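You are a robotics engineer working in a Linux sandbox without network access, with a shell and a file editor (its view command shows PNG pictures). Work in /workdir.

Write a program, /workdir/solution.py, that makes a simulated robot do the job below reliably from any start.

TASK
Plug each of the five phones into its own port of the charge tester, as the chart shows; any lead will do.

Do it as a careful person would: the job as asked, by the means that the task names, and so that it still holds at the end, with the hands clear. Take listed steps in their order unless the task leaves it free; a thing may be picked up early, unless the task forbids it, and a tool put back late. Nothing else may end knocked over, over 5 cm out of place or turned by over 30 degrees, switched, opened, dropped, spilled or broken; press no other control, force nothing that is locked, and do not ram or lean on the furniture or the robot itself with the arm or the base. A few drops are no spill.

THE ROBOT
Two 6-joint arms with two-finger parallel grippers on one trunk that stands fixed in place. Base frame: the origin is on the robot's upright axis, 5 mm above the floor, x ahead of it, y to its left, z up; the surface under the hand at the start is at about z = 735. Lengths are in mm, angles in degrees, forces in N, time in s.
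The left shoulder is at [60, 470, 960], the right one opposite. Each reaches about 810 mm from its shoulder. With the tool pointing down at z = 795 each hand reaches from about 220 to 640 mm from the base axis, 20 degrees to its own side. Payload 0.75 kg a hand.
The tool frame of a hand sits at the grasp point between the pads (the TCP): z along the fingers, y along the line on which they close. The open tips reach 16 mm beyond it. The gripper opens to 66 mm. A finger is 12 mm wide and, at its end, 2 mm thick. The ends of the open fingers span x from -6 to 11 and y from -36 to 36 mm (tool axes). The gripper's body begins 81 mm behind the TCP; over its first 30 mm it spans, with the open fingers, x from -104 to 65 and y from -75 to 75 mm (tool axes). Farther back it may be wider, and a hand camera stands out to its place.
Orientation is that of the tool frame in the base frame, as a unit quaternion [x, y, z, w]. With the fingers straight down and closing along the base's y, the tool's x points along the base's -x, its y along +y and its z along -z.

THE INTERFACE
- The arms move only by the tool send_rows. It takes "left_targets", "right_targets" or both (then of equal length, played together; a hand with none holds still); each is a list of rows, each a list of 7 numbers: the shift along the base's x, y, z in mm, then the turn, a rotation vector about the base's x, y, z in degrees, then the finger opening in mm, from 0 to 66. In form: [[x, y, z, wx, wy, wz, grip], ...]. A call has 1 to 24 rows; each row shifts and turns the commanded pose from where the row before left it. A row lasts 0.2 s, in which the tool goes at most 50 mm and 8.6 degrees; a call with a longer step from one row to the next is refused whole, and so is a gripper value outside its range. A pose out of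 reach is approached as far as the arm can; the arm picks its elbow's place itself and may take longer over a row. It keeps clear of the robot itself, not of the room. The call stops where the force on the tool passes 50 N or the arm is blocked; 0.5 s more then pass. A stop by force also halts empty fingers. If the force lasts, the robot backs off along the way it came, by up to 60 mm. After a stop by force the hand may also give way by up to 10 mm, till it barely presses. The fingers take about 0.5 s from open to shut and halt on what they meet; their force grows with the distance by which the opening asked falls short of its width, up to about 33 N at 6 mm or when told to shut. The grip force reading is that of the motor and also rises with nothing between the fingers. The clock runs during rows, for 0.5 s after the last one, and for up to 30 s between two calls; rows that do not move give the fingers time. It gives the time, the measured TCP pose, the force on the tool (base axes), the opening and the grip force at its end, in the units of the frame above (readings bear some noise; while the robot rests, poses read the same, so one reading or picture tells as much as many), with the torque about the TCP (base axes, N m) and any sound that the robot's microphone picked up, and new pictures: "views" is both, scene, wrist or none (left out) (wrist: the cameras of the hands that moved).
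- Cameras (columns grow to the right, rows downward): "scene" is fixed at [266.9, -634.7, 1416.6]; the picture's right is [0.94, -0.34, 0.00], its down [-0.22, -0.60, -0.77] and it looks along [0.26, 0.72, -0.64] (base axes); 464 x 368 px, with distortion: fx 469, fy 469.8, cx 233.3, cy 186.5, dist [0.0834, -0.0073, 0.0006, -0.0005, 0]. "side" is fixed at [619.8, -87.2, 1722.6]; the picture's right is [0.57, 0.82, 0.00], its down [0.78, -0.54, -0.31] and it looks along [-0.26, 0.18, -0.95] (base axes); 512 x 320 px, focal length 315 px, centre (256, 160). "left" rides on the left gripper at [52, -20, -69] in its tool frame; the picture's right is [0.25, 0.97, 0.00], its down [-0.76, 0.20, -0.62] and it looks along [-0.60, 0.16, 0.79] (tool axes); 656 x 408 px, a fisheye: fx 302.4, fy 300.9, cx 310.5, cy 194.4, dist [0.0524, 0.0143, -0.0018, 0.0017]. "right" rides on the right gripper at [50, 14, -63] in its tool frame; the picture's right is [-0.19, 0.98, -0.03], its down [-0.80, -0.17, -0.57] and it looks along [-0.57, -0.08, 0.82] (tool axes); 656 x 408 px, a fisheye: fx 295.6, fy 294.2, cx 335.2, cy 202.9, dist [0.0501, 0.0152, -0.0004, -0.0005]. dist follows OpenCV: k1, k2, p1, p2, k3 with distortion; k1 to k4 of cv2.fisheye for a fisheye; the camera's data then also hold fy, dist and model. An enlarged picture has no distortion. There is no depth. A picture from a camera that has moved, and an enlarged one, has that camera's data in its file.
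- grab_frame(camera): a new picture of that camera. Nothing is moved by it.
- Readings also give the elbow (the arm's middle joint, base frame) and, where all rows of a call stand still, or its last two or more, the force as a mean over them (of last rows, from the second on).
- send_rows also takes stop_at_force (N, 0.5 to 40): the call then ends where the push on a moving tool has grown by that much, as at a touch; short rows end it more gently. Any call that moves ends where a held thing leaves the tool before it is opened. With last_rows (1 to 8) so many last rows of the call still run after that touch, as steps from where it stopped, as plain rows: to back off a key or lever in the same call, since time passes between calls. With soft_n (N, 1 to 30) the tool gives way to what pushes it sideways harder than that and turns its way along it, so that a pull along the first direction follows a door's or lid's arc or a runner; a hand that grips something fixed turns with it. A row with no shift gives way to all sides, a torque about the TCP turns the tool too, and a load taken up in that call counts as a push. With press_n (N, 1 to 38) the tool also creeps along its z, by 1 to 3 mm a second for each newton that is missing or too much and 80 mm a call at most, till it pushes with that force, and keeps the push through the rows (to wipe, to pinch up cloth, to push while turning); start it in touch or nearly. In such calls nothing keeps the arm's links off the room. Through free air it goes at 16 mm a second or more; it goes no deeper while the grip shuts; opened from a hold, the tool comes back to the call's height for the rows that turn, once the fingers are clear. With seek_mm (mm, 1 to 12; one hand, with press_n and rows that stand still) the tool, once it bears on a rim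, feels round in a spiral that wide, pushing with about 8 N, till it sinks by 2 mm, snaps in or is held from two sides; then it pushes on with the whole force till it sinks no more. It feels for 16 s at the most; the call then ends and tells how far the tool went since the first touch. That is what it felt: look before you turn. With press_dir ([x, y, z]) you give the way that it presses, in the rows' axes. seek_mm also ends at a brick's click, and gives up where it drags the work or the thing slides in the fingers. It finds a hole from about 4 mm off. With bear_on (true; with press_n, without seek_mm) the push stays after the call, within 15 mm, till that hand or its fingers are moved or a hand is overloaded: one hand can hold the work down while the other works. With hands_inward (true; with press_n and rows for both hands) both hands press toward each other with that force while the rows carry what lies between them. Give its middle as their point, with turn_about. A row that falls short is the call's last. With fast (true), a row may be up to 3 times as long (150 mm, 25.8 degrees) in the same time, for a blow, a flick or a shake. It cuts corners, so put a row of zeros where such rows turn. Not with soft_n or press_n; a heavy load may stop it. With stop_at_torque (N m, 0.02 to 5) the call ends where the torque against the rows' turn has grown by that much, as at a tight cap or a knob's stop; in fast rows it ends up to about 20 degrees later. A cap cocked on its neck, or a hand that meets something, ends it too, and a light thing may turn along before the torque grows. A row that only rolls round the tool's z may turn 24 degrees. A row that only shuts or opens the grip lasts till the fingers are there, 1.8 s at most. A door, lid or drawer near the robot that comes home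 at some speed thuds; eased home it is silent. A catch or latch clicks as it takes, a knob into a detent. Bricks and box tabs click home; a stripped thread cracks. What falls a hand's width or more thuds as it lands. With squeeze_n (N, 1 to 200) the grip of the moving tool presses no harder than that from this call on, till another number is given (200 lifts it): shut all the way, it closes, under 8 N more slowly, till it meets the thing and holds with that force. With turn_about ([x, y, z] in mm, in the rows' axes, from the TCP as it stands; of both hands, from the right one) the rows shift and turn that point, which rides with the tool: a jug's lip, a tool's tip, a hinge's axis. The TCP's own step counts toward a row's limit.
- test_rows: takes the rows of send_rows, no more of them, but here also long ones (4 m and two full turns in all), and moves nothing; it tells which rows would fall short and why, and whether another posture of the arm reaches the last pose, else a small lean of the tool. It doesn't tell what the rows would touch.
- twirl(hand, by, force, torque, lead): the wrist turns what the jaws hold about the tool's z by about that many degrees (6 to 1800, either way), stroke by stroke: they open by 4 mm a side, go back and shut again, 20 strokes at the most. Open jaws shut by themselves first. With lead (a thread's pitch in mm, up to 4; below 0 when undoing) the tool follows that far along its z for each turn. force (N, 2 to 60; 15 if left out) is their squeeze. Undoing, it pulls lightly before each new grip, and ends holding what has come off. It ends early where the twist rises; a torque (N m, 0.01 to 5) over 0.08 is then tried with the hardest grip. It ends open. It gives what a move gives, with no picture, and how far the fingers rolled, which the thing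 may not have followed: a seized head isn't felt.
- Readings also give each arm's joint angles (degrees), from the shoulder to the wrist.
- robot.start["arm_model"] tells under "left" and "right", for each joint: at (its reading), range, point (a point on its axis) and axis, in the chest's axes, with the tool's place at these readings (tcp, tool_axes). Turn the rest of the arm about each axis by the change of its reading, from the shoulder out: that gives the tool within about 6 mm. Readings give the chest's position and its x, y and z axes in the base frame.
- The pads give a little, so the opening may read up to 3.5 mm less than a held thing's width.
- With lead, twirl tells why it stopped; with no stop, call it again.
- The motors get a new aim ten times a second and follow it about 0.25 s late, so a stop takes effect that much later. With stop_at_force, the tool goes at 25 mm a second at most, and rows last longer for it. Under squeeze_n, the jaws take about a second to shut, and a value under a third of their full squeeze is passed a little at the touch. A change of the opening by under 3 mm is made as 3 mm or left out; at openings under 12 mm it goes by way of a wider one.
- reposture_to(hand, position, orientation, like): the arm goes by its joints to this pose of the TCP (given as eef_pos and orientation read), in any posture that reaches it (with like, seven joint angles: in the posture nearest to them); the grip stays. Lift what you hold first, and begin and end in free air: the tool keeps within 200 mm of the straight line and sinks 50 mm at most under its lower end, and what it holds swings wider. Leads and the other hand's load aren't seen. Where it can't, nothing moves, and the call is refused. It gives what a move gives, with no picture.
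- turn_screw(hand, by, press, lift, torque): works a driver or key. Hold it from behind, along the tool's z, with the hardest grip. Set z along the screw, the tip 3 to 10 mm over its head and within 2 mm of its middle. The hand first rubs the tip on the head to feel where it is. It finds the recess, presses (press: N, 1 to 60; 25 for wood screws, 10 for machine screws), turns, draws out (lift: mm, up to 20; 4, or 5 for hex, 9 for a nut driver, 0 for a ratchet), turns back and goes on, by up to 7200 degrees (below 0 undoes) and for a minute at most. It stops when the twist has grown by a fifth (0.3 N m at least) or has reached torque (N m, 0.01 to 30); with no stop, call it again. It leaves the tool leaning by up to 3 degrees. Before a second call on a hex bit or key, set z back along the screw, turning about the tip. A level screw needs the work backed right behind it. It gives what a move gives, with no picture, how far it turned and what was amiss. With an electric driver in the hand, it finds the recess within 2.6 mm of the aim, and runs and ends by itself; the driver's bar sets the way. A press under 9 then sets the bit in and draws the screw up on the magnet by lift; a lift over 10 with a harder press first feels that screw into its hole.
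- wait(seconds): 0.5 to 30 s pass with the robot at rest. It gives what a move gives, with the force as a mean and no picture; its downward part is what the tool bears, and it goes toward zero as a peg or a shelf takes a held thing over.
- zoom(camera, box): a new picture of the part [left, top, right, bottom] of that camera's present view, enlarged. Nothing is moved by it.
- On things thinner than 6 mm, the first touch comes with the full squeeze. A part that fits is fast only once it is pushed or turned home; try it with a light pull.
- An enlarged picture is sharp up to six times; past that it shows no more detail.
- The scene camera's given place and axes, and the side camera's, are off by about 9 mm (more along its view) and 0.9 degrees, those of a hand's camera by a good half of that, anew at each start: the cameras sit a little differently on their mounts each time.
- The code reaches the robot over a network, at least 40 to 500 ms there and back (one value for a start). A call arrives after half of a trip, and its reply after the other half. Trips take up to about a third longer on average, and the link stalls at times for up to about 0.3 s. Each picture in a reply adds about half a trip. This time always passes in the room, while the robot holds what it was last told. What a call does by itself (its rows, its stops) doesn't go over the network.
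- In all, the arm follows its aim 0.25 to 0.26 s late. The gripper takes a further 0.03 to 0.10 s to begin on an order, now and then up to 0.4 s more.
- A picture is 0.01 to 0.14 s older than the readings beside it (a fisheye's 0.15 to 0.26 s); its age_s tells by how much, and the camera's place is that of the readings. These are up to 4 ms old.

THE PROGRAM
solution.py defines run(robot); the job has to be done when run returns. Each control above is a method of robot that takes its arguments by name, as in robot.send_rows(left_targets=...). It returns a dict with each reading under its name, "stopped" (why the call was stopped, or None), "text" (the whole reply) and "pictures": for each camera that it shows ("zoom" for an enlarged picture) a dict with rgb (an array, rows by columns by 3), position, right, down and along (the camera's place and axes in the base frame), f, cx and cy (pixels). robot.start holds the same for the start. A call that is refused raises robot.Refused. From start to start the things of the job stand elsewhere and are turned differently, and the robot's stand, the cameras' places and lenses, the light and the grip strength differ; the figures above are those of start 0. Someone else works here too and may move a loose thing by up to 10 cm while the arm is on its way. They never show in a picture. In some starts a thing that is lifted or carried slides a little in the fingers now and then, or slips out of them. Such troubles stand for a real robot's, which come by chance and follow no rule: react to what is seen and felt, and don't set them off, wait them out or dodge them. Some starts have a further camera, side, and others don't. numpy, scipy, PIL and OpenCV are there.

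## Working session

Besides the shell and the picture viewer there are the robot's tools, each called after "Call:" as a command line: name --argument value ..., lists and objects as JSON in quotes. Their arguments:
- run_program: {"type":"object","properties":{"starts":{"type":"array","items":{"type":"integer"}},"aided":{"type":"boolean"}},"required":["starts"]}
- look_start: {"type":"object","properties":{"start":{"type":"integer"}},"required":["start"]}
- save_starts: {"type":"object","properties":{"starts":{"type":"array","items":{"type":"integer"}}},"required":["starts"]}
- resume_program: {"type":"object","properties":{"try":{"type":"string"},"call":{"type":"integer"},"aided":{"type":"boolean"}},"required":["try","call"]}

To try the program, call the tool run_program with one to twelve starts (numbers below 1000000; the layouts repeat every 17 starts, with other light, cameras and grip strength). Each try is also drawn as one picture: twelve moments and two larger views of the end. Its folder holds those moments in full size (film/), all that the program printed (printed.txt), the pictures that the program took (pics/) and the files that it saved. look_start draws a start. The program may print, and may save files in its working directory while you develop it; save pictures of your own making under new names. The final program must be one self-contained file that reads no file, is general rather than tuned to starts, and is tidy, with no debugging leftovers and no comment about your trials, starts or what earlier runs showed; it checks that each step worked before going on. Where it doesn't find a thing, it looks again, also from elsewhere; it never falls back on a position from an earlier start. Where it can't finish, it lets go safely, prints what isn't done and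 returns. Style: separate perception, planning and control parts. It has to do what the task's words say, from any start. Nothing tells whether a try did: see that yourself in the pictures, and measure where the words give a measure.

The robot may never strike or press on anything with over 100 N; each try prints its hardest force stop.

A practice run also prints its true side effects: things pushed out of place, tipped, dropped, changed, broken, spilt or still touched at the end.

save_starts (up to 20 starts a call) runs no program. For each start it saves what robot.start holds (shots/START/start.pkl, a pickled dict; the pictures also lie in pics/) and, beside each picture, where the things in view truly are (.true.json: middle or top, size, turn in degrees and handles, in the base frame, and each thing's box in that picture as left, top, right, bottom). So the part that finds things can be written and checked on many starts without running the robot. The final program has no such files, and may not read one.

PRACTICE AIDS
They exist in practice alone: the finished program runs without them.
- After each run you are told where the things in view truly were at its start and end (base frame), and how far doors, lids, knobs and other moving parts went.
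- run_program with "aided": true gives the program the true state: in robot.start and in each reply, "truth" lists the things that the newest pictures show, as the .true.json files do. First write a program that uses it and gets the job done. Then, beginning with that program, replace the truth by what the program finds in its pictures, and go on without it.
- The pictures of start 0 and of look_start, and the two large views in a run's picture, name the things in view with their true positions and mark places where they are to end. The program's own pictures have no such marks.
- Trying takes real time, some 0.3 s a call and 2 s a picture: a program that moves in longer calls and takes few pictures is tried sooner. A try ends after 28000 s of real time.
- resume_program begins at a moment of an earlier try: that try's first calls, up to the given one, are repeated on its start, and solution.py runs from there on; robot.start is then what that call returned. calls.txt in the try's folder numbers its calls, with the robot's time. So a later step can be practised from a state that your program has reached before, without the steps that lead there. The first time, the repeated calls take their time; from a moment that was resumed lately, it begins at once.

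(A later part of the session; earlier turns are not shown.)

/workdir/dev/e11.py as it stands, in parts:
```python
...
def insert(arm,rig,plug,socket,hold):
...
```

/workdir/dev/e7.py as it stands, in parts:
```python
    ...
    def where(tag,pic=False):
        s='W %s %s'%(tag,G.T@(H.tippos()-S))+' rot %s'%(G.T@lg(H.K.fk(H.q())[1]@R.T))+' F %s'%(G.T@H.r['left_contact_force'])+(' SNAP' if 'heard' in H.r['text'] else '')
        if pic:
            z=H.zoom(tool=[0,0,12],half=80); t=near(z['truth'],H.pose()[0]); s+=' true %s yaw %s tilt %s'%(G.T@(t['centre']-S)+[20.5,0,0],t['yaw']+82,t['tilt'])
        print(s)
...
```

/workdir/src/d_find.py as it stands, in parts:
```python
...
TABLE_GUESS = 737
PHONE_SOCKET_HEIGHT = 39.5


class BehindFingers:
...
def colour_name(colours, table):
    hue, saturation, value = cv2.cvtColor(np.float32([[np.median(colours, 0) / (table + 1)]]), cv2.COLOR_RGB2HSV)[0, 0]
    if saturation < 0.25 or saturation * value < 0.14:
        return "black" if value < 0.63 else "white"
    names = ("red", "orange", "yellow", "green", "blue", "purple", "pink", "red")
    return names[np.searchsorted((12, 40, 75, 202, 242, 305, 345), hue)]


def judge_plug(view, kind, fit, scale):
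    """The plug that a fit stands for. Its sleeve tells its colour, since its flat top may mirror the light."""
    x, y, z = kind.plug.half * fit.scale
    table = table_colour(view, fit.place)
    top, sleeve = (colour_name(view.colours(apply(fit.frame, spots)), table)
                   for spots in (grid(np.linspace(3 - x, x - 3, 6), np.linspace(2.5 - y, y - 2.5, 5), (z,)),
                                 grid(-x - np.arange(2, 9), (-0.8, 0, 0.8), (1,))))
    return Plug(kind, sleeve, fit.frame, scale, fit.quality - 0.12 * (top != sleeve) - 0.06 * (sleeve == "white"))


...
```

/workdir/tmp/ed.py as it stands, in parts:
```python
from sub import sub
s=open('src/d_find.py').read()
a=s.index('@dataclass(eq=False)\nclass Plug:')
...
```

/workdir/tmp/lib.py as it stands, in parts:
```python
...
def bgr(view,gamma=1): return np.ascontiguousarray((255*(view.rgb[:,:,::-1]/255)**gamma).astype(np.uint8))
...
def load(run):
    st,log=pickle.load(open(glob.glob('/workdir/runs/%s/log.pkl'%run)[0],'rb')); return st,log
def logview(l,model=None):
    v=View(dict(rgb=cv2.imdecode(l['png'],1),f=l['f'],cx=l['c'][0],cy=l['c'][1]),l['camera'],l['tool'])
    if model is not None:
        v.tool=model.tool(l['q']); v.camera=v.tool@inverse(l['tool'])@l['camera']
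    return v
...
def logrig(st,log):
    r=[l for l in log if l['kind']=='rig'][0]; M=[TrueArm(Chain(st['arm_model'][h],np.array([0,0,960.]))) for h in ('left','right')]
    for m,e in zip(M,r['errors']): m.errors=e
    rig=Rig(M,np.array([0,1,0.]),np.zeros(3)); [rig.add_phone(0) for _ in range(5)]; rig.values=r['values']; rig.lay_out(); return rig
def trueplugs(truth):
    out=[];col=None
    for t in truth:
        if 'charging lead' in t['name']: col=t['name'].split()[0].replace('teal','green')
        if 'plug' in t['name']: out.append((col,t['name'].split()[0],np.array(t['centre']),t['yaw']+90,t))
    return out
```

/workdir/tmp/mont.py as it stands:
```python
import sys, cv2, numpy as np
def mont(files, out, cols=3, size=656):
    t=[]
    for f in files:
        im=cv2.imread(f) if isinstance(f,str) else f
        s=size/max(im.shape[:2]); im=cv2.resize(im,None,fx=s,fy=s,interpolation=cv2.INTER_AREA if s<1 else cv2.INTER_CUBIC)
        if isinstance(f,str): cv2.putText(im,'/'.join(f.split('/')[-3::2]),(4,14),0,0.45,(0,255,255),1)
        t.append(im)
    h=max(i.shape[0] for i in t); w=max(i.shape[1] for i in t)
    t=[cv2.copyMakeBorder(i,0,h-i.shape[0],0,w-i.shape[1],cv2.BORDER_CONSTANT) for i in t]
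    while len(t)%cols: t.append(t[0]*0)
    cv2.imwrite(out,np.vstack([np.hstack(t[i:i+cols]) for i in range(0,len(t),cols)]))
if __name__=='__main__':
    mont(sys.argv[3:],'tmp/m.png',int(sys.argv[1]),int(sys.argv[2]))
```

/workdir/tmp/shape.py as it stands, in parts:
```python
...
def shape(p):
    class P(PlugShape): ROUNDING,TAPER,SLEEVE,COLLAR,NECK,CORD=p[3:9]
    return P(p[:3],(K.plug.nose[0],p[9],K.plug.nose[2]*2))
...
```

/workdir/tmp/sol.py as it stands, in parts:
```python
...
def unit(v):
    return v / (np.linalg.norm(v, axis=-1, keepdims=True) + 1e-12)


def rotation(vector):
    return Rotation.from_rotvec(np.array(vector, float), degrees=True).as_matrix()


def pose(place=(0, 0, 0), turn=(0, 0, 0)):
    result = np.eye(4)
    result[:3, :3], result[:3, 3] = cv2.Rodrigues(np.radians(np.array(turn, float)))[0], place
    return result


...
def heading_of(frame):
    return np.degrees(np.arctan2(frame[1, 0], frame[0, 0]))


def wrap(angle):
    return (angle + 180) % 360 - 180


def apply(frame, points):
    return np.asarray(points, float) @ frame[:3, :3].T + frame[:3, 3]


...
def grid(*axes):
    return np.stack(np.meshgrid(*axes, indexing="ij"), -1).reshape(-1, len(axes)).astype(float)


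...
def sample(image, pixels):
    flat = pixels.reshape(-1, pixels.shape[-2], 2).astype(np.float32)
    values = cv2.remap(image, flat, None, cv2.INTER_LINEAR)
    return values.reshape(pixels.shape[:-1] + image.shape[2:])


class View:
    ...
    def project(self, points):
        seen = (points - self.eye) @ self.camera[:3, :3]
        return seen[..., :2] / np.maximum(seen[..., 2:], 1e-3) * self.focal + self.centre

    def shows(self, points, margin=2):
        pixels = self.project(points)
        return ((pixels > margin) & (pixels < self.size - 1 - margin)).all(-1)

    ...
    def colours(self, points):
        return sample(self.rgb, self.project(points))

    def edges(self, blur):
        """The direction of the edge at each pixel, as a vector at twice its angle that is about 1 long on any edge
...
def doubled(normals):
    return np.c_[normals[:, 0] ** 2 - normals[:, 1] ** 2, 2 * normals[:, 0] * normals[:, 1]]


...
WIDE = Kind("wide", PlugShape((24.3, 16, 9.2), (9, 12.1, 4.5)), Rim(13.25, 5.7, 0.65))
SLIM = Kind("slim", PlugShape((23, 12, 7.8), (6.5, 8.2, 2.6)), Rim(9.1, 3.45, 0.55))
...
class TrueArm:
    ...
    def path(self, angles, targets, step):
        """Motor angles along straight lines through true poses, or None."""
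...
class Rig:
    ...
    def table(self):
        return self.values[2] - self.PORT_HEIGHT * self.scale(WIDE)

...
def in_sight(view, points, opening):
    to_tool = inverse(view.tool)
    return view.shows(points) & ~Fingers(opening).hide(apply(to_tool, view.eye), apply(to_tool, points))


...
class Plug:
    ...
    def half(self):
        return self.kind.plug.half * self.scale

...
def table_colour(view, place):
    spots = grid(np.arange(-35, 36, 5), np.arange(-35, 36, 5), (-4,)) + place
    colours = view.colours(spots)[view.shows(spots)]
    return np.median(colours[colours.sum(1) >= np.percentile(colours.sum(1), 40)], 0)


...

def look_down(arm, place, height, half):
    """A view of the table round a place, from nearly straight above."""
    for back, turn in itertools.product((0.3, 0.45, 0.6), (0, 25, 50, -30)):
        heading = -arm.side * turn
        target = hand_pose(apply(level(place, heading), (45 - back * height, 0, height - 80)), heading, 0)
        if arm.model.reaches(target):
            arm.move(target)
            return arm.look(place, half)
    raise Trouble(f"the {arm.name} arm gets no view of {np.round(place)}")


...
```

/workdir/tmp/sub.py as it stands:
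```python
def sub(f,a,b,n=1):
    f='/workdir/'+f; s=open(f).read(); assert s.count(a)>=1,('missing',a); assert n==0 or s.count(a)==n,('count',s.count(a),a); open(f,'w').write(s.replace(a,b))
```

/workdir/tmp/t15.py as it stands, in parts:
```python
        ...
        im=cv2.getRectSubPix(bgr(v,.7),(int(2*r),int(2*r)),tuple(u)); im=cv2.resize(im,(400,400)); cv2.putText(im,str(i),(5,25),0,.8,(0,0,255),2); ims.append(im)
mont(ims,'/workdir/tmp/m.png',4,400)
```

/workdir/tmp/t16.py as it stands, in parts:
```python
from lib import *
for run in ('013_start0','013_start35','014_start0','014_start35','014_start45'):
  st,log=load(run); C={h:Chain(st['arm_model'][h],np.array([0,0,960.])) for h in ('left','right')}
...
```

Call:
run_program --starts '[35]' --aided true

```text
start 35: the program ran to its end; ended at 298 s after 174 calls; force stops 0; side effects: none; picture: runs/016_start35/film.png
truly, at the start (base frame, mm): white charging lead middle [283.0, 240.0, 745.0]; wide lead plug middle [398.0, 160.0, 747.0], turned -102.0 degrees; slim lead plug middle [330.0, 178.0, 745.0], turned -56.0 degrees; blue charging lead middle [365.0, 111.0, 743.0]; wide lead plug middle [504.0, 149.0, 746.0], turned -87.0 degrees; slim lead plug middle [481.0, 84.0, 745.0], turned -72.0 degrees; black charging lead middle [351.0, -79.0, 745.0]; wide lead plug middle [427.0, 22.0, 746.0], turned -62.0 degrees; slim lead plug middle [488.0, -53.0, 745.0], turned -99.0 degrees; teal charging lead middle [344.0, -146.0, 743.0]; wide lead plug middle [462.0, -86.0, 746.0], turned -73.0 degrees; slim lead plug middle [473.0, -129.0, 745.0], turned -73.0 degrees; purple charging lead middle [368.0, -258.0, 743.0]; wide lead plug middle [475.0, -204.0, 746.0], turned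 -34.0 degrees; slim lead plug middle [500.0, -249.0, 745.0], turned -78.0 degrees; cased phone middle [588.0, 153.0, 782.0], turned -90.0 degrees
truly, at the end (base frame, mm): white charging lead middle [283.0, 240.0, 745.0]; wide lead plug middle [398.0, 160.0, 747.0], turned -102.0 degrees; slim lead plug middle [330.0, 178.0, 745.0], turned -56.0 degrees; blue charging lead middle [365.0, 111.0, 743.0]; wide lead plug middle [504.0, 149.0, 746.0], turned -87.0 degrees; slim lead plug middle [481.0, 84.0, 745.0], turned -72.0 degrees; black charging lead middle [351.0, -79.0, 745.0]; wide lead plug middle [427.0, 22.0, 746.0], turned -62.0 degrees; slim lead plug middle [488.0, -53.0, 745.0], turned -99.0 degrees; teal charging lead middle [344.0, -146.0, 743.0]; wide lead plug middle [462.0, -86.0, 746.0], turned -73.0 degrees; slim lead plug middle [473.0, -129.0, 745.0], turned -73.0 degrees; purple charging lead middle [368.0, -258.0, 743.0]; wide lead plug middle [475.0, -204.0, 746.0], turned -34.0 degrees; slim lead plug middle [500.0, -249.0, 745.0], turned -78.0 degrees; cased phone middle [589.0, -202.0, 782.0], turned -90.0 degrees
```

```bash
cd /workdir && cut -c1-220 runs/016_start35/printed.txt | head -60
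```

```text
table 739.9886581277073
left touch gap 12 1.0 [-0.4 -0.1 -1.4  0.   0.1 -0.7] F [-8.4, 10.5, 3.3] off [-1.1 -0.4  0.5  0.1  0.1  0.1]
left ramp 6 gap 49 4.1 [-4.2 -0.4 -1.1 -0.9 -0.4 -0.1] F [-17.9, 11.5, 5.6] off [-0.9 -1.   0.4  0.3  0.3 -0. ]
left ramp 7 gap 56 4.7 [-4.8 -0.5 -1.1 -1.  -0.5 -0.1] F [-20.1, 10.6, 5.2] off [-0.9 -0.9  0.2  0.3  0.3  0. ]
left ramp 8 gap 63 5.3 [-5.4 -0.5 -1.  -1.3 -0.6  0.2] F [-21.0, 11.1, 6.5] off [-0.8 -0.9  0.2  0.3  0.4 -0.1]
left ramp 9 gap 71 5.6 [-6.  -0.5 -1.1 -1.4 -0.6  0. ] F [-18.5, 1.7, 5.9] off [-0.6 -1.   0.1  0.1  0.4  0.1]
left ramp 10 gap 78 6.2 [-6.6 -0.5 -1.1 -1.6 -0.6  0. ] F [-20.2, 2.3, 7.8] off [-0.6 -1.   0.1  0.1  0.5  0.1]
left ramp 11 gap 85 6.7 [-7.2 -0.5 -1.2 -1.7 -0.6  0. ] F [-24.4, 6.0, 5.9] off [-0.6 -1.   0.1  0.1  0.5  0.1]
   [call 103] ['stopped in row 4 (left hand): the arm was blocked (hand on something outside); the commanded pose is now the measured one']
left stopped gap 20 1.8 [-0.1 -1.4 -0.5 -0.3 -0.  -0.1] F [0.5, -0.7, -0.4] off [-1.3 -1.1  0.2  0.1  0.6  0.1]
left after gap 20 1.8 [-0.1 -1.4 -0.5 -0.3 -0.  -0.1] F [-1.4, 1.0, 0.6] off [-1.4 -1.2  0.2  0.1  0.6  0.1]
left back gap 31 2.9 [ 0.1 -2.7 -0.1 -0.3 -0.2  0. ] F [6.5, -10.0, -3.8] off [-30.3   2.4 -10.9   1.2   1.    0.5]
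left move gap 30 2.8 [ 0.1 -2.7  0.  -0.4  0.2  0.4] F [4.7, -9.0, -3.0] off [ 0.2  1.1 -4.5  0.6  0.2 -0.1]
right touch gap 12 1.3 [-0.3 -0.4 -1.   0.  -0.4 -0.5] F [-9.1, -7.1, 4.7] off [-0.3  0.5 -0.7  0.  -0.   0.2]
right ramp 6 gap 32 3.0 [-2.9 -0.5 -1.2 -0.7 -0.1  0. ] F [-16.8, -6.0, 6.0] off [ 0.   0.5 -0.9  0.   0.1  0.3]
right ramp 7 gap 36 3.5 [-3.4 -0.6 -1.2 -1.2 -0.2  0.4] F [-16.4, -5.6, 4.5] off [-0.   0.5 -0.9 -0.   0.3  0.2]
right ramp 8 gap 41 4.0 [-3.8 -0.6 -1.2 -1.4 -0.2  0.5] F [-18.7, -3.1, 5.1] off [ 0.   0.6 -1.  -0.   0.3  0.2]
right ramp 9 gap 45 3.9 [-4.3 -0.7 -1.3 -1.3 -0.1 -0.2] F [-18.4, -0.1, 4.7] off [ 0.   0.7 -1.   0.4  0.3 -0.3]
right ramp 10 gap 49 4.5 [-4.7 -0.7 -1.3 -1.4 -0.1  0. ] F [-20.0, -4.1, 5.7] off [ 0.2  0.6 -1.2  0.2  0.3 -0.1]
right ramp 11 gap 54 5.2 [-5.2 -0.8 -1.3 -1.6 -0.1  0.5] F [-23.0, -2.4, 5.8] off [ 0.1  0.6 -1.4 -0.   0.3  0.2]
right ramp 12 gap 58 5.6 [-5.6 -0.8 -1.4 -1.6 -0.1  0.5] F [-25.2, -4.4, 5.8] off [ 0.1  0.6 -1.4 -0.   0.3  0.2]
right ramp 13 gap 62 6.1 [-6.  -0.8 -1.4 -2.  -0.   0.8] F [-26.3, -5.4, 5.6] off [ 0.2  0.6 -1.5 -0.   0.5  0.2]
right ramp 14 gap 67 6.4 [-6.4 -0.8 -1.4 -2.2 -0.   0.8] F [-29.0, -3.7, 3.7] off [ 0.2  0.5 -1.5  0.   0.5  0.1]
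right ramp 16 gap 76 7.2 [-7.3 -0.9 -1.5 -2.4  0.   0.9] F [-28.5, -2.7, 2.6] off [ 0.2  0.5 -1.5  0.   0.5  0.2]
   [call 124] ['stopped in row 3 (right hand): the arm was blocked (hand on something outside); the commanded pose is now the measured one']
right stopped gap 14 1.6 [ 0.  -1.  -0.5 -0.2  0.   0. ] F [-1.4, -2.0, 0.4] off [-0.4  0.8 -0.9 -0.   0.5  0.2]
right after gap 14 1.6 [ 0.  -1.  -0.5 -0.2  0.   0. ] F [-1.1, -1.5, -0.2] off [-0.4  0.8 -0.9 -0.   0.5  0.2]
right back gap 22 2.3 [ 0.2 -2.3  0.  -0.3  0.2  0.2] F [4.2, 6.2, -4.2] off [-29.1  -0.4  -8.7  -0.7   1.1   0.1]
right move gap 19 2.1 [ 0.2 -2.2  0.1 -0.3  0.1  0. ] F [5.0, 5.9, -4.3] off [ 0.  -0.7 -3.5 -0.4  0.3 -0.1]
left touch gap 13 1.5 [-0.4 -0.5 -0.6 -0.6 -0.3  0.1] F [-9.4, 10.9, 3.2] off [-1.1 -0.5 -0.   0.4  0.5  0.1]
   [call 137] ['stopped in row 3 (left hand): the arm was blocked (hand on something outside); the commanded pose is now the measured one']
left pulse stopped 0 gap 21 2.1 [-0.1 -1.5 -0.5 -0.2 -0.  -0. ] F [-0.7, -0.1, -0.6] off [-1.2 -1.  -0.1  0.1  0.5  0.2]
left touch gap 12 1.2 [-0.5 -0.6 -0.3 -0.5 -0.4 -0. ] F [-4.6, 2.3, 3.3] off [-1.  -2.1  0.5 -0.1  0.2  0.2]
   [call 148] ['stopped in row 3 (left hand): the arm was blocked (hand on something outside); the commanded pose is now the measured one']
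left pulse stopped 1 gap 22 2.1 [-0.1 -1.5 -0.6 -0.2  0.1  0. ] F [-0.5, -0.2, -0.1] off [-1.1 -3.3  0.4 -0.4  0.2 -0. ]
left touch gap 12 1.2 [-0.4 -0.3 -1.  -0.2  0.1 -0.2] F [-8.2, 9.9, 3.0] off [-1.2 -1.   0.2 -0.2  0.1  0.1]
   [call 159] ['stopped in row 3 (left hand): the arm was blocked (hand on something outside); the commanded pose is now the measured one']
left pulse stopped 2 gap 22 2.1 [-0.1 -1.5 -0.5 -0.2  0.1  0.1] F [0.7, -0.7, -0.5] off [-1.2 -1.8  0.4 -0.4  0.2  0.3]
left touch gap 12 1.1 [-0.5 -0.6 -0.4 -0.2 -0.3 -0.3] F [-1.9, -1.1, 3.7] off [-1.  -1.4 -0.2 -0.1  0.1  0.3]
left press_n gap 71 5.6 [-6.  -1.3  0.2 -2.1 -1.1  0.7] F [-18.2, -2.0, 9.6] off [-0.7 -2.3 -1.5 -0.1  0.7  0.4]
calls 174 real 212 cpu 8 sim 298
                                                                                                                                                                                                                            
```

```bash
cd /workdir
cat > tmp/t17.py <<'E'
from lib import *
CORD_STEP=8
def follow_cord(view, opening, start, heights):
    """Points along a cord, CORD_STEP apart and at given heights, from a pose at its sleeve's end backwards."""
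    own = np.median(view.colours(apply(start, grid(np.arange(-6, 6), (-0.5, 0.5), (0,)))), 0)
    tolerance = 0.45 * np.linalg.norm(table_colour(view, start[:3, 3]-start[:3,0]*30) - own) + 22
    turns = np.array([-32, -21, -12, -5, 0, 5, 12, 21, 32])
    paths, headings, merits = start[None, None, :3, 3], np.array([heading_of(start) + 180]), np.zeros(1)
    for height in heights:
        paths, merits = np.repeat(paths, len(turns), 0), np.add.outer(merits, -(turns / 60) ** 2).ravel()
        headings = np.add.outer(headings, turns).ravel()
        along, across = rotation(np.outer(headings, (0, 0, 1)))[:, None].transpose(3, 0, 1, 2)[:2]
        middle = paths[:, -1:] * (1, 1, 0) + (0, 0, height) + along * np.linspace(2, CORD_STEP, 4)[:, None]
        normals = doubled(unit(view.project(middle[:, -1]) - view.project(middle[:, 0])))
        sides = np.minimum(*(-(sample(view.edges(2), view.project(middle + across * side)) * normals[:, None]).sum(2) for side in (1.8, -1.8)))
        likeness = np.exp(-np.sum((view.colours(middle) - own) ** 2, 2) / tolerance ** 2)
        merits = merits + (likeness * (0.2 + 2 * sides.clip(0)) * view.shows(middle)).mean(1)
        best = np.argsort(-merits)
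        best = best[np.sort(np.unique(np.c_[middle[best, -1] // 1.5, headings[best] // 10], axis=0, return_index=True)[1])[:150]]
        paths, headings, merits = np.concatenate([paths, middle[:, -1:]], 1)[best], headings[best], merits[best]
    return paths[0],merits[0]/len(heights)
ims=[]
for run,idx in (('014_start0',(37,38,78,91,98,107)),('014_start35',(38,107,108,172)),('014_start45',(37,125))):
  st,log=load(run); V=[l for l in log if l['kind']=='view']; rig=logrig(st,log)
  for i in idx:
    while V[i]['tag']!='look_down': i+=1
    v=logview(V[i]); im=bgr(v,.75)
    def show(P,m,c):
        for u in v.project(P): cv2.circle(im,tuple(u.astype(int).tolist()),3,c,-1)
        cv2.putText(im,'%.2f'%m,tuple(v.project(P[0]).astype(int).tolist()),0,.6,c,2)
    for l in log:
        if l['kind']=='fit' and l['view']==i and l.get('merit',0)>.3:
            K=WIDE if l['k']=='wide' else SLIM; t=time.time()
            show(*follow_cord(v,66,l['frame']@pose((-K.plug.half[0]-8,0,0)),[rig.table+2.5]*20),(0,0,255)); t=time.time()-t
        if l['kind']=='fit' and l['what']=='seated' and l['view']<i and in_sight(v,apply(l['frame'],[(-20,0,0),(-30,0,0)]),66).all():
            s=np.arange(1,21)*8/150; show(*follow_cord(v,66,l['frame']@pose((-20,0,0)),rig.table+2+39*(1-s.clip(0,1))**3*(1+3*s)),(0,160,255))
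    cv2.putText(im,'%d'%i,(5,25),0,.8,(0,0,255),2); ims.append(im)
print(t)
mont(ims,'/workdir/tmp/m.png',4,480)
E
cd tmp; python t17.py
```

```text
0.03973984718322754
```

View /workdir/tmp/m.png

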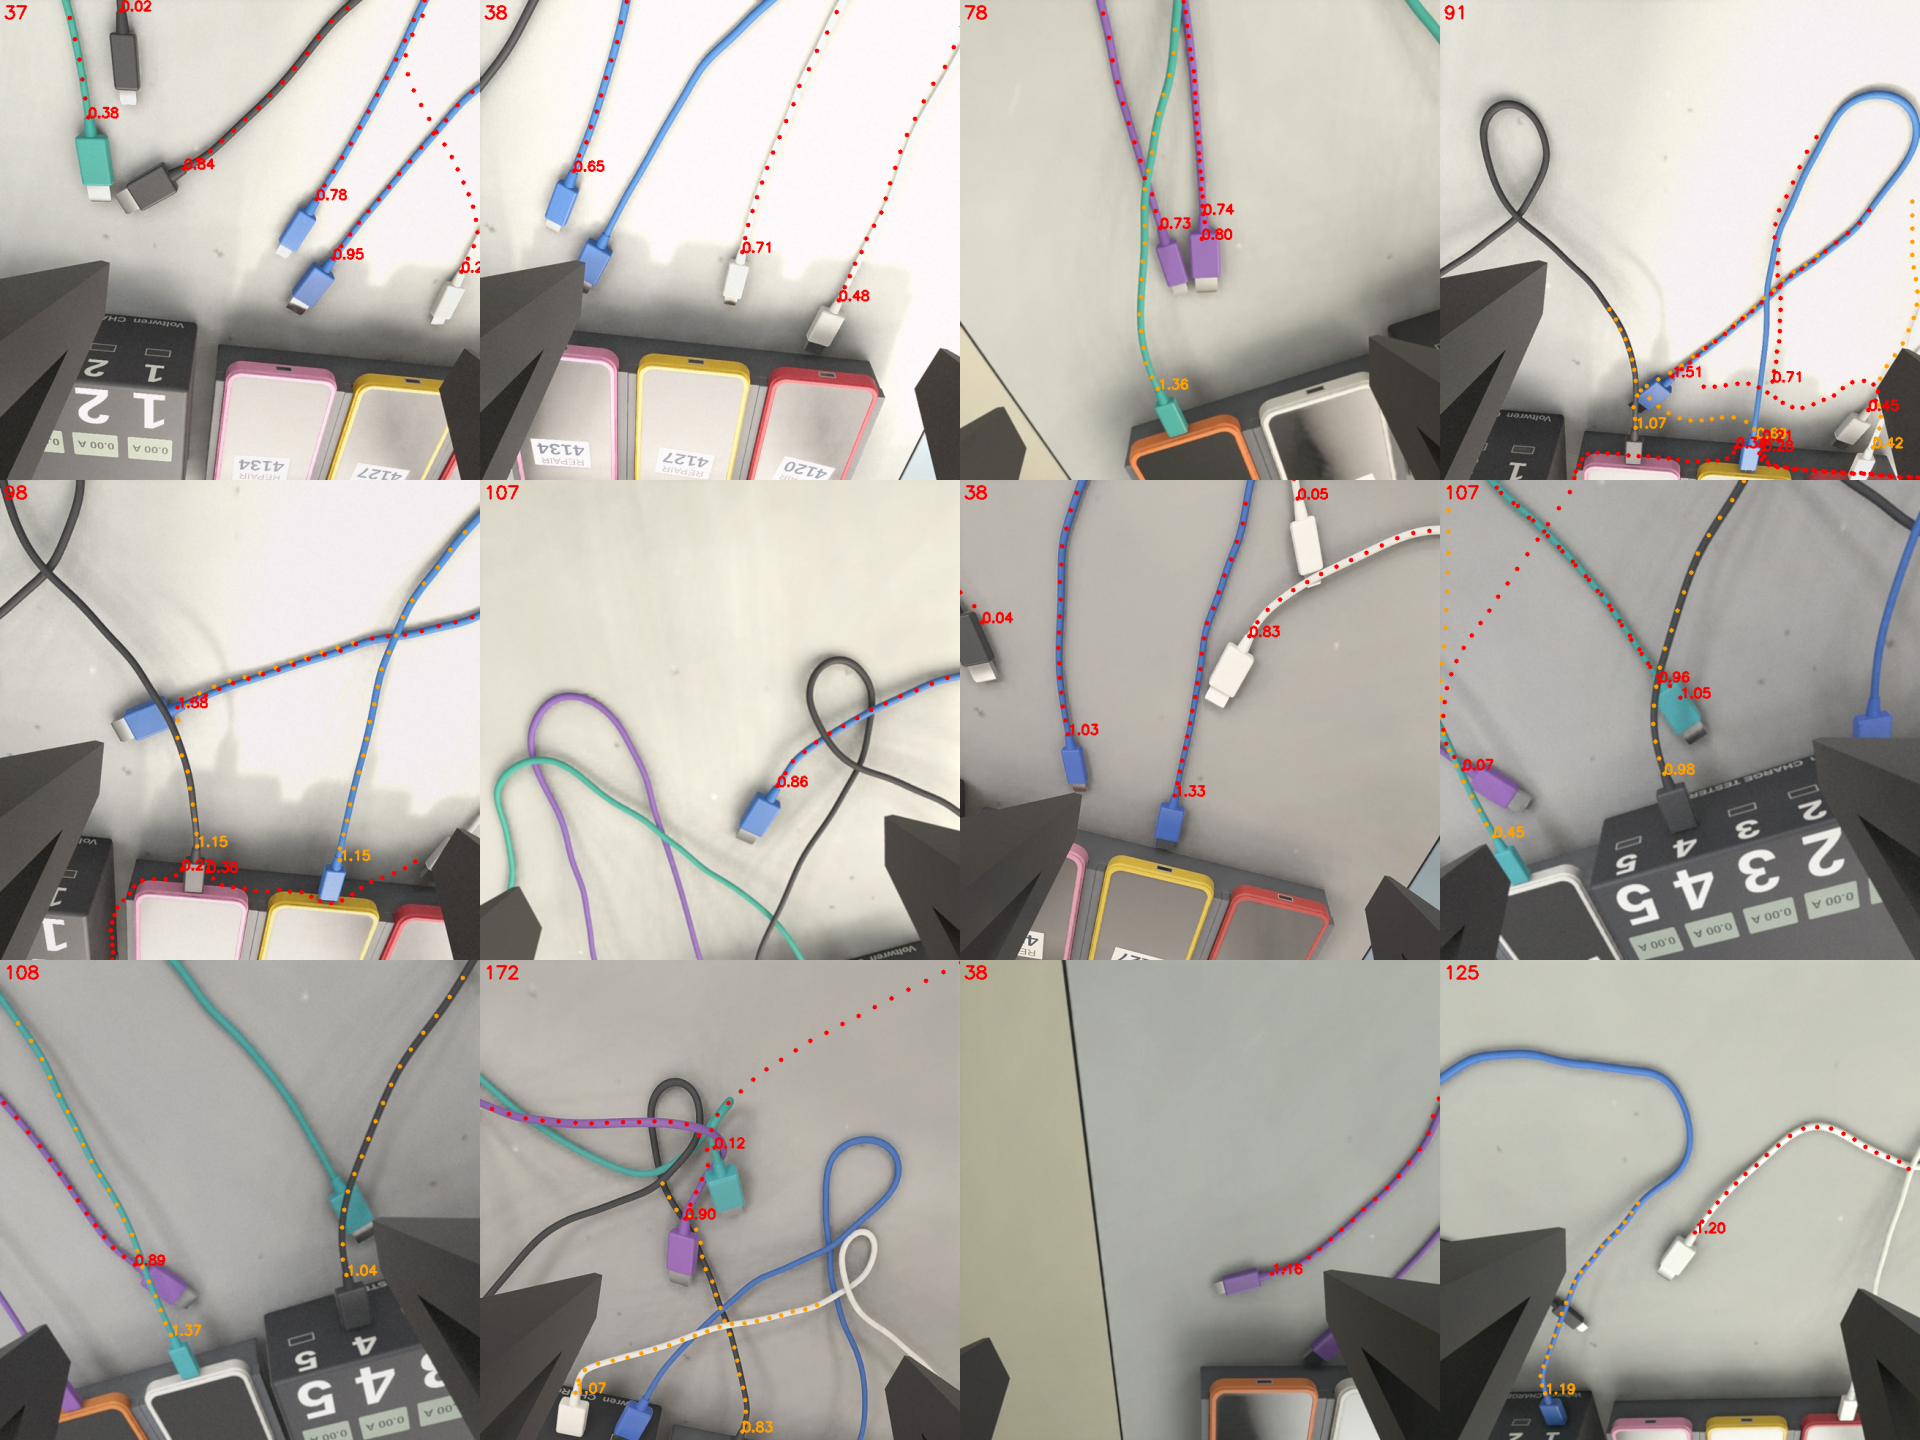

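```bash
cd /workdir && python - <<'E'
import sys; sys.path.insert(0,'tmp')
from sub import sub
sub('src/d_find.py','''def judge_plug(view, kind, fit, scale):''','''def follow_cord(view, start, heights):
    """Points along the cord that leaves a sleeve's end backwards, at given heights, and how clearly it shows."""
    own = np.median(view.colours(apply(start, grid(np.arange(-4, 8), (-0.5, 0.5), (0,)))), 0)
    tolerance = 0.45 * np.linalg.norm(table_colour(view, start[:3, 3]) - own) + 22
    turns = np.array([-32, -21, -12, -5, 0, 5, 12, 21, 32])
    paths, headings, merits = start[None, None, :3, 3], np.array([heading_of(start) + 180]), np.zeros(1)
    for height in heights:
        paths, merits = np.repeat(paths, len(turns), 0), np.add.outer(merits, -(turns / 60) ** 2).ravel()
        headings = np.add.outer(headings, turns).ravel()
        along, across, _ = rotation(np.outer(headings, (0, 0, 1)))[:, None].transpose(3, 0, 1, 2)
        pieces = paths[:, -1:] * (1, 1, 0) + (0, 0, height) + along * np.linspace(2, CORD_STEP, 4)[:, None]
        normals = -doubled(unit(view.project(pieces[:, -1]) - view.project(pieces[:, 0])))[:, None]
        rims = [(sample(view.edges(2), view.project(pieces + across * side)) * normals).sum(2) for side in (1.8, -1.8)]
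        likeness = np.exp(-np.sum((view.colours(pieces) - own) ** 2, 2) / tolerance ** 2)
        gains = np.where(view.shows(pieces, 6), likeness * (0.1 + 2 * np.minimum(*rims).clip(0)),
                         merits[:, None] / paths.shape[1])
        merits = merits + gains.mean(1)
        best = np.argsort(-merits)
        _, distinct = np.unique(np.c_[pieces[best, -1] // 1.5, headings[best] // 10], axis=0, return_index=True)
        best = best[np.sort(distinct)[:150]]
        paths, headings, merits = np.concatenate([paths, pieces[:, -1:]], 1)[best], headings[best], merits[best]
    return paths[0], merits[0] / len(heights)


def judge_plug(view, kind, fit, scale):''')
sub('src/d_find.py','PHONE_SOCKET_HEIGHT = 39.5\n','PHONE_SOCKET_HEIGHT = 39.5\nCORD_STEP = 8\n')
E
cat > tmp/t18.py <<'E'
from lib import *
rows=[]
for run in ('014_start0','014_start35','014_start45'):
  st,log=load(run); V=[l for l in log if l['kind']=='view']; rig=logrig(st,log)
  for l0 in V:
    if l0['tag']!='look_down' or (l0['index']>178 and run!='014_start0'): continue
    v=logview(l0); T=trueplugs(l0['truth'])
    for l in log:
        if l['kind']=='fit' and l['view']==l0['index'] and l['what']=='top':
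            K=WIDE if l['k']=='wide' else SLIM; x,y,z=K.plug.half*l['scale']; F=l['frame']
            P,m=follow_cord(v,F@pose((-x-8,0,0)),[rig.table+2.5]*8)
            tab=table_colour(v,F[:3,3]); sh=v.shows(P); cc=colour_name(v.colours(P)[sh],tab) if sh.any() else l['col']
            top=v.colours(apply(F,grid(np.linspace(3-x,x-3,6),np.linspace(2-y,y-2,5),(z,))))
            med=np.median(top,0); sides=[np.linalg.norm(np.median(v.colours(apply(F,grid(np.linspace(3-x,x-3,6),(s*(y+5),s*(y+7)),(0,)))),0)-med)/np.linalg.norm(med) for s in (1,-1)]
            uneven=np.percentile(np.linalg.norm(top-med,axis=1),80)/np.linalg.norm(med)
            near=[t for t in T if np.linalg.norm(t[2]-F[:3,3])<8 and abs(wrap(t[3]-heading_of(F)))<15]
            ok=0 if not near else 2 if near[0][1]==l['k'] else 1
            rows.append((run,l['view'],ok,l['col'],l['k'],l['merit'],m,cc==l['col'],min(sides),uneven,sh.sum()))
pickle.dump(rows,open('rows.pkl','wb'))
E
cd tmp; time python t18.py; python - <<'E'
import pickle,numpy as np
R=pickle.load(open('/workdir/tmp/rows.pkl','rb'))
for col in ('white','black','other'):
  for ok in (2,1,0):
    r=np.array([x[5:] for x in R if x[2]==ok and (x[3]==col or col=='other' and x[3] not in('white','black'))],float)
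    if len(r): print(col,ok,len(r),' | '.join(n+' '+' '.join('%.2f'%v for v in np.percentile(r[:,i],[0,10,50,90,100])) for i,n in ((0,'mer'),(1,'cord'),(3,'side'),(4,'unev'))),'same %.2f'%r[:,2].mean())
E
```

```text
white 2 67 mer 0.31 0.34 0.50 0.58 0.59 | cord 0.00 0.39 0.93 1.06 1.18 | side 0.12 0.28 0.39 0.44 0.50 | unev 0.00 0.01 0.01 0.23 0.28 same 1.00
white 1 3 mer 0.33 0.33 0.35 0.37 0.38 | cord 0.65 0.66 0.67 0.68 0.69 | side 0.30 0.30 0.31 0.33 0.33 | unev 0.01 0.15 0.74 0.74 0.74 same 1.00
white 0 97 mer 0.28 0.28 0.30 0.34 0.38 | cord 0.00 0.06 0.28 0.77 1.54 | side 0.00 0.01 0.05 0.16 0.42 | unev 0.02 0.05 0.11 0.35 0.65 same 0.92
black 2 72 mer 0.32 0.37 0.53 0.58 0.60 | cord 0.15 1.03 1.23 1.30 1.40 | side 0.13 0.33 0.86 1.28 1.58 | unev 0.02 0.02 0.05 0.27 0.92 same 1.00
black 1 2 mer 0.38 0.39 0.44 0.49 0.50 | cord 0.55 0.62 0.94 1.25 1.33 | side 0.03 0.04 0.08 0.11 0.12 | unev 0.01 0.20 0.94 1.69 1.87 same 1.00
black 0 92 mer 0.28 0.28 0.30 0.35 0.39 | cord 0.00 0.09 0.20 0.66 1.31 | side 0.01 0.03 0.15 0.48 1.33 | unev 0.05 0.16 0.24 0.51 1.79 same 0.90
other 2 183 mer 0.34 0.47 0.57 0.62 0.70 | cord 0.00 1.03 1.28 1.41 1.55 | side 0.00 0.01 0.33 0.47 0.59 | unev 0.01 0.02 0.03 0.14 0.52 same 0.99
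other 1 9 mer 0.29 0.32 0.42 0.47 0.47 | cord 0.19 0.21 1.18 1.34 1.40 | side 0.03 0.21 0.28 0.41 0.46 | unev 0.02 0.02 0.04 0.18 0.60 same 0.89
other 0 40 mer 0.28 0.30 0.32 0.47 0.51 | cord 0.00 0.23 0.94 1.21 1.38 | side 0.04 0.20 0.33 0.51 0.75 | unev 0.01 0.03 0.32 0.44 0.74 same 0.85
real	0m14.142s
user	0m14.099s
sys	0m0.220s
```

```bash
cd /workdir && grep -l "wrist_torque" tmp/*.py dev/*.py; grep -n "43\b" tmp/*.py dev/*.py | grep -v sol.py | cut -c1-200 | head; ls runs/00[3-9]*/ | head -60 | tr '\n' ' '; grep -h "^right_joint\|^right_contact\|^right_wrist\|^right_eef" runs/007_start17/printed.txt | head -4
```

```text
dev/ctl.py:1:GIVE=np.degrees(1/np.array([43,265,227,78,37,10.4]))
runs/003_start0/: calls.txt film film.png log.pkl pics printed.txt solution.py  runs/004_start0/: calls.txt film film.png log.pkl pics printed.txt solution.py  runs/005_start0/: calls.txt film film.png log.pkl pics printed.txt solution.py  runs/006_start0/: calls.txt film film.png log.pkl pics printed.txt solution.py  runs/006_start1/: calls.txt film film.png log.pkl pics printed.txt solution.py  runs/006_start2/: calls.txt film film.png log.pkl pics printed.txt solution.py  runs/007_start17/: calls.txt film film.png log.pkl pics right_eef_pos: [340.6, -330.0, 1035.9]
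right_contact_force: [3.1, 1.9, 3.3]
right_wrist_torque: [-0.01, 0.15, 0.0]
right_joint angles: [26.5, -7.8, 0.0, 103.5, 0.0, 85.3, 26.5]
```

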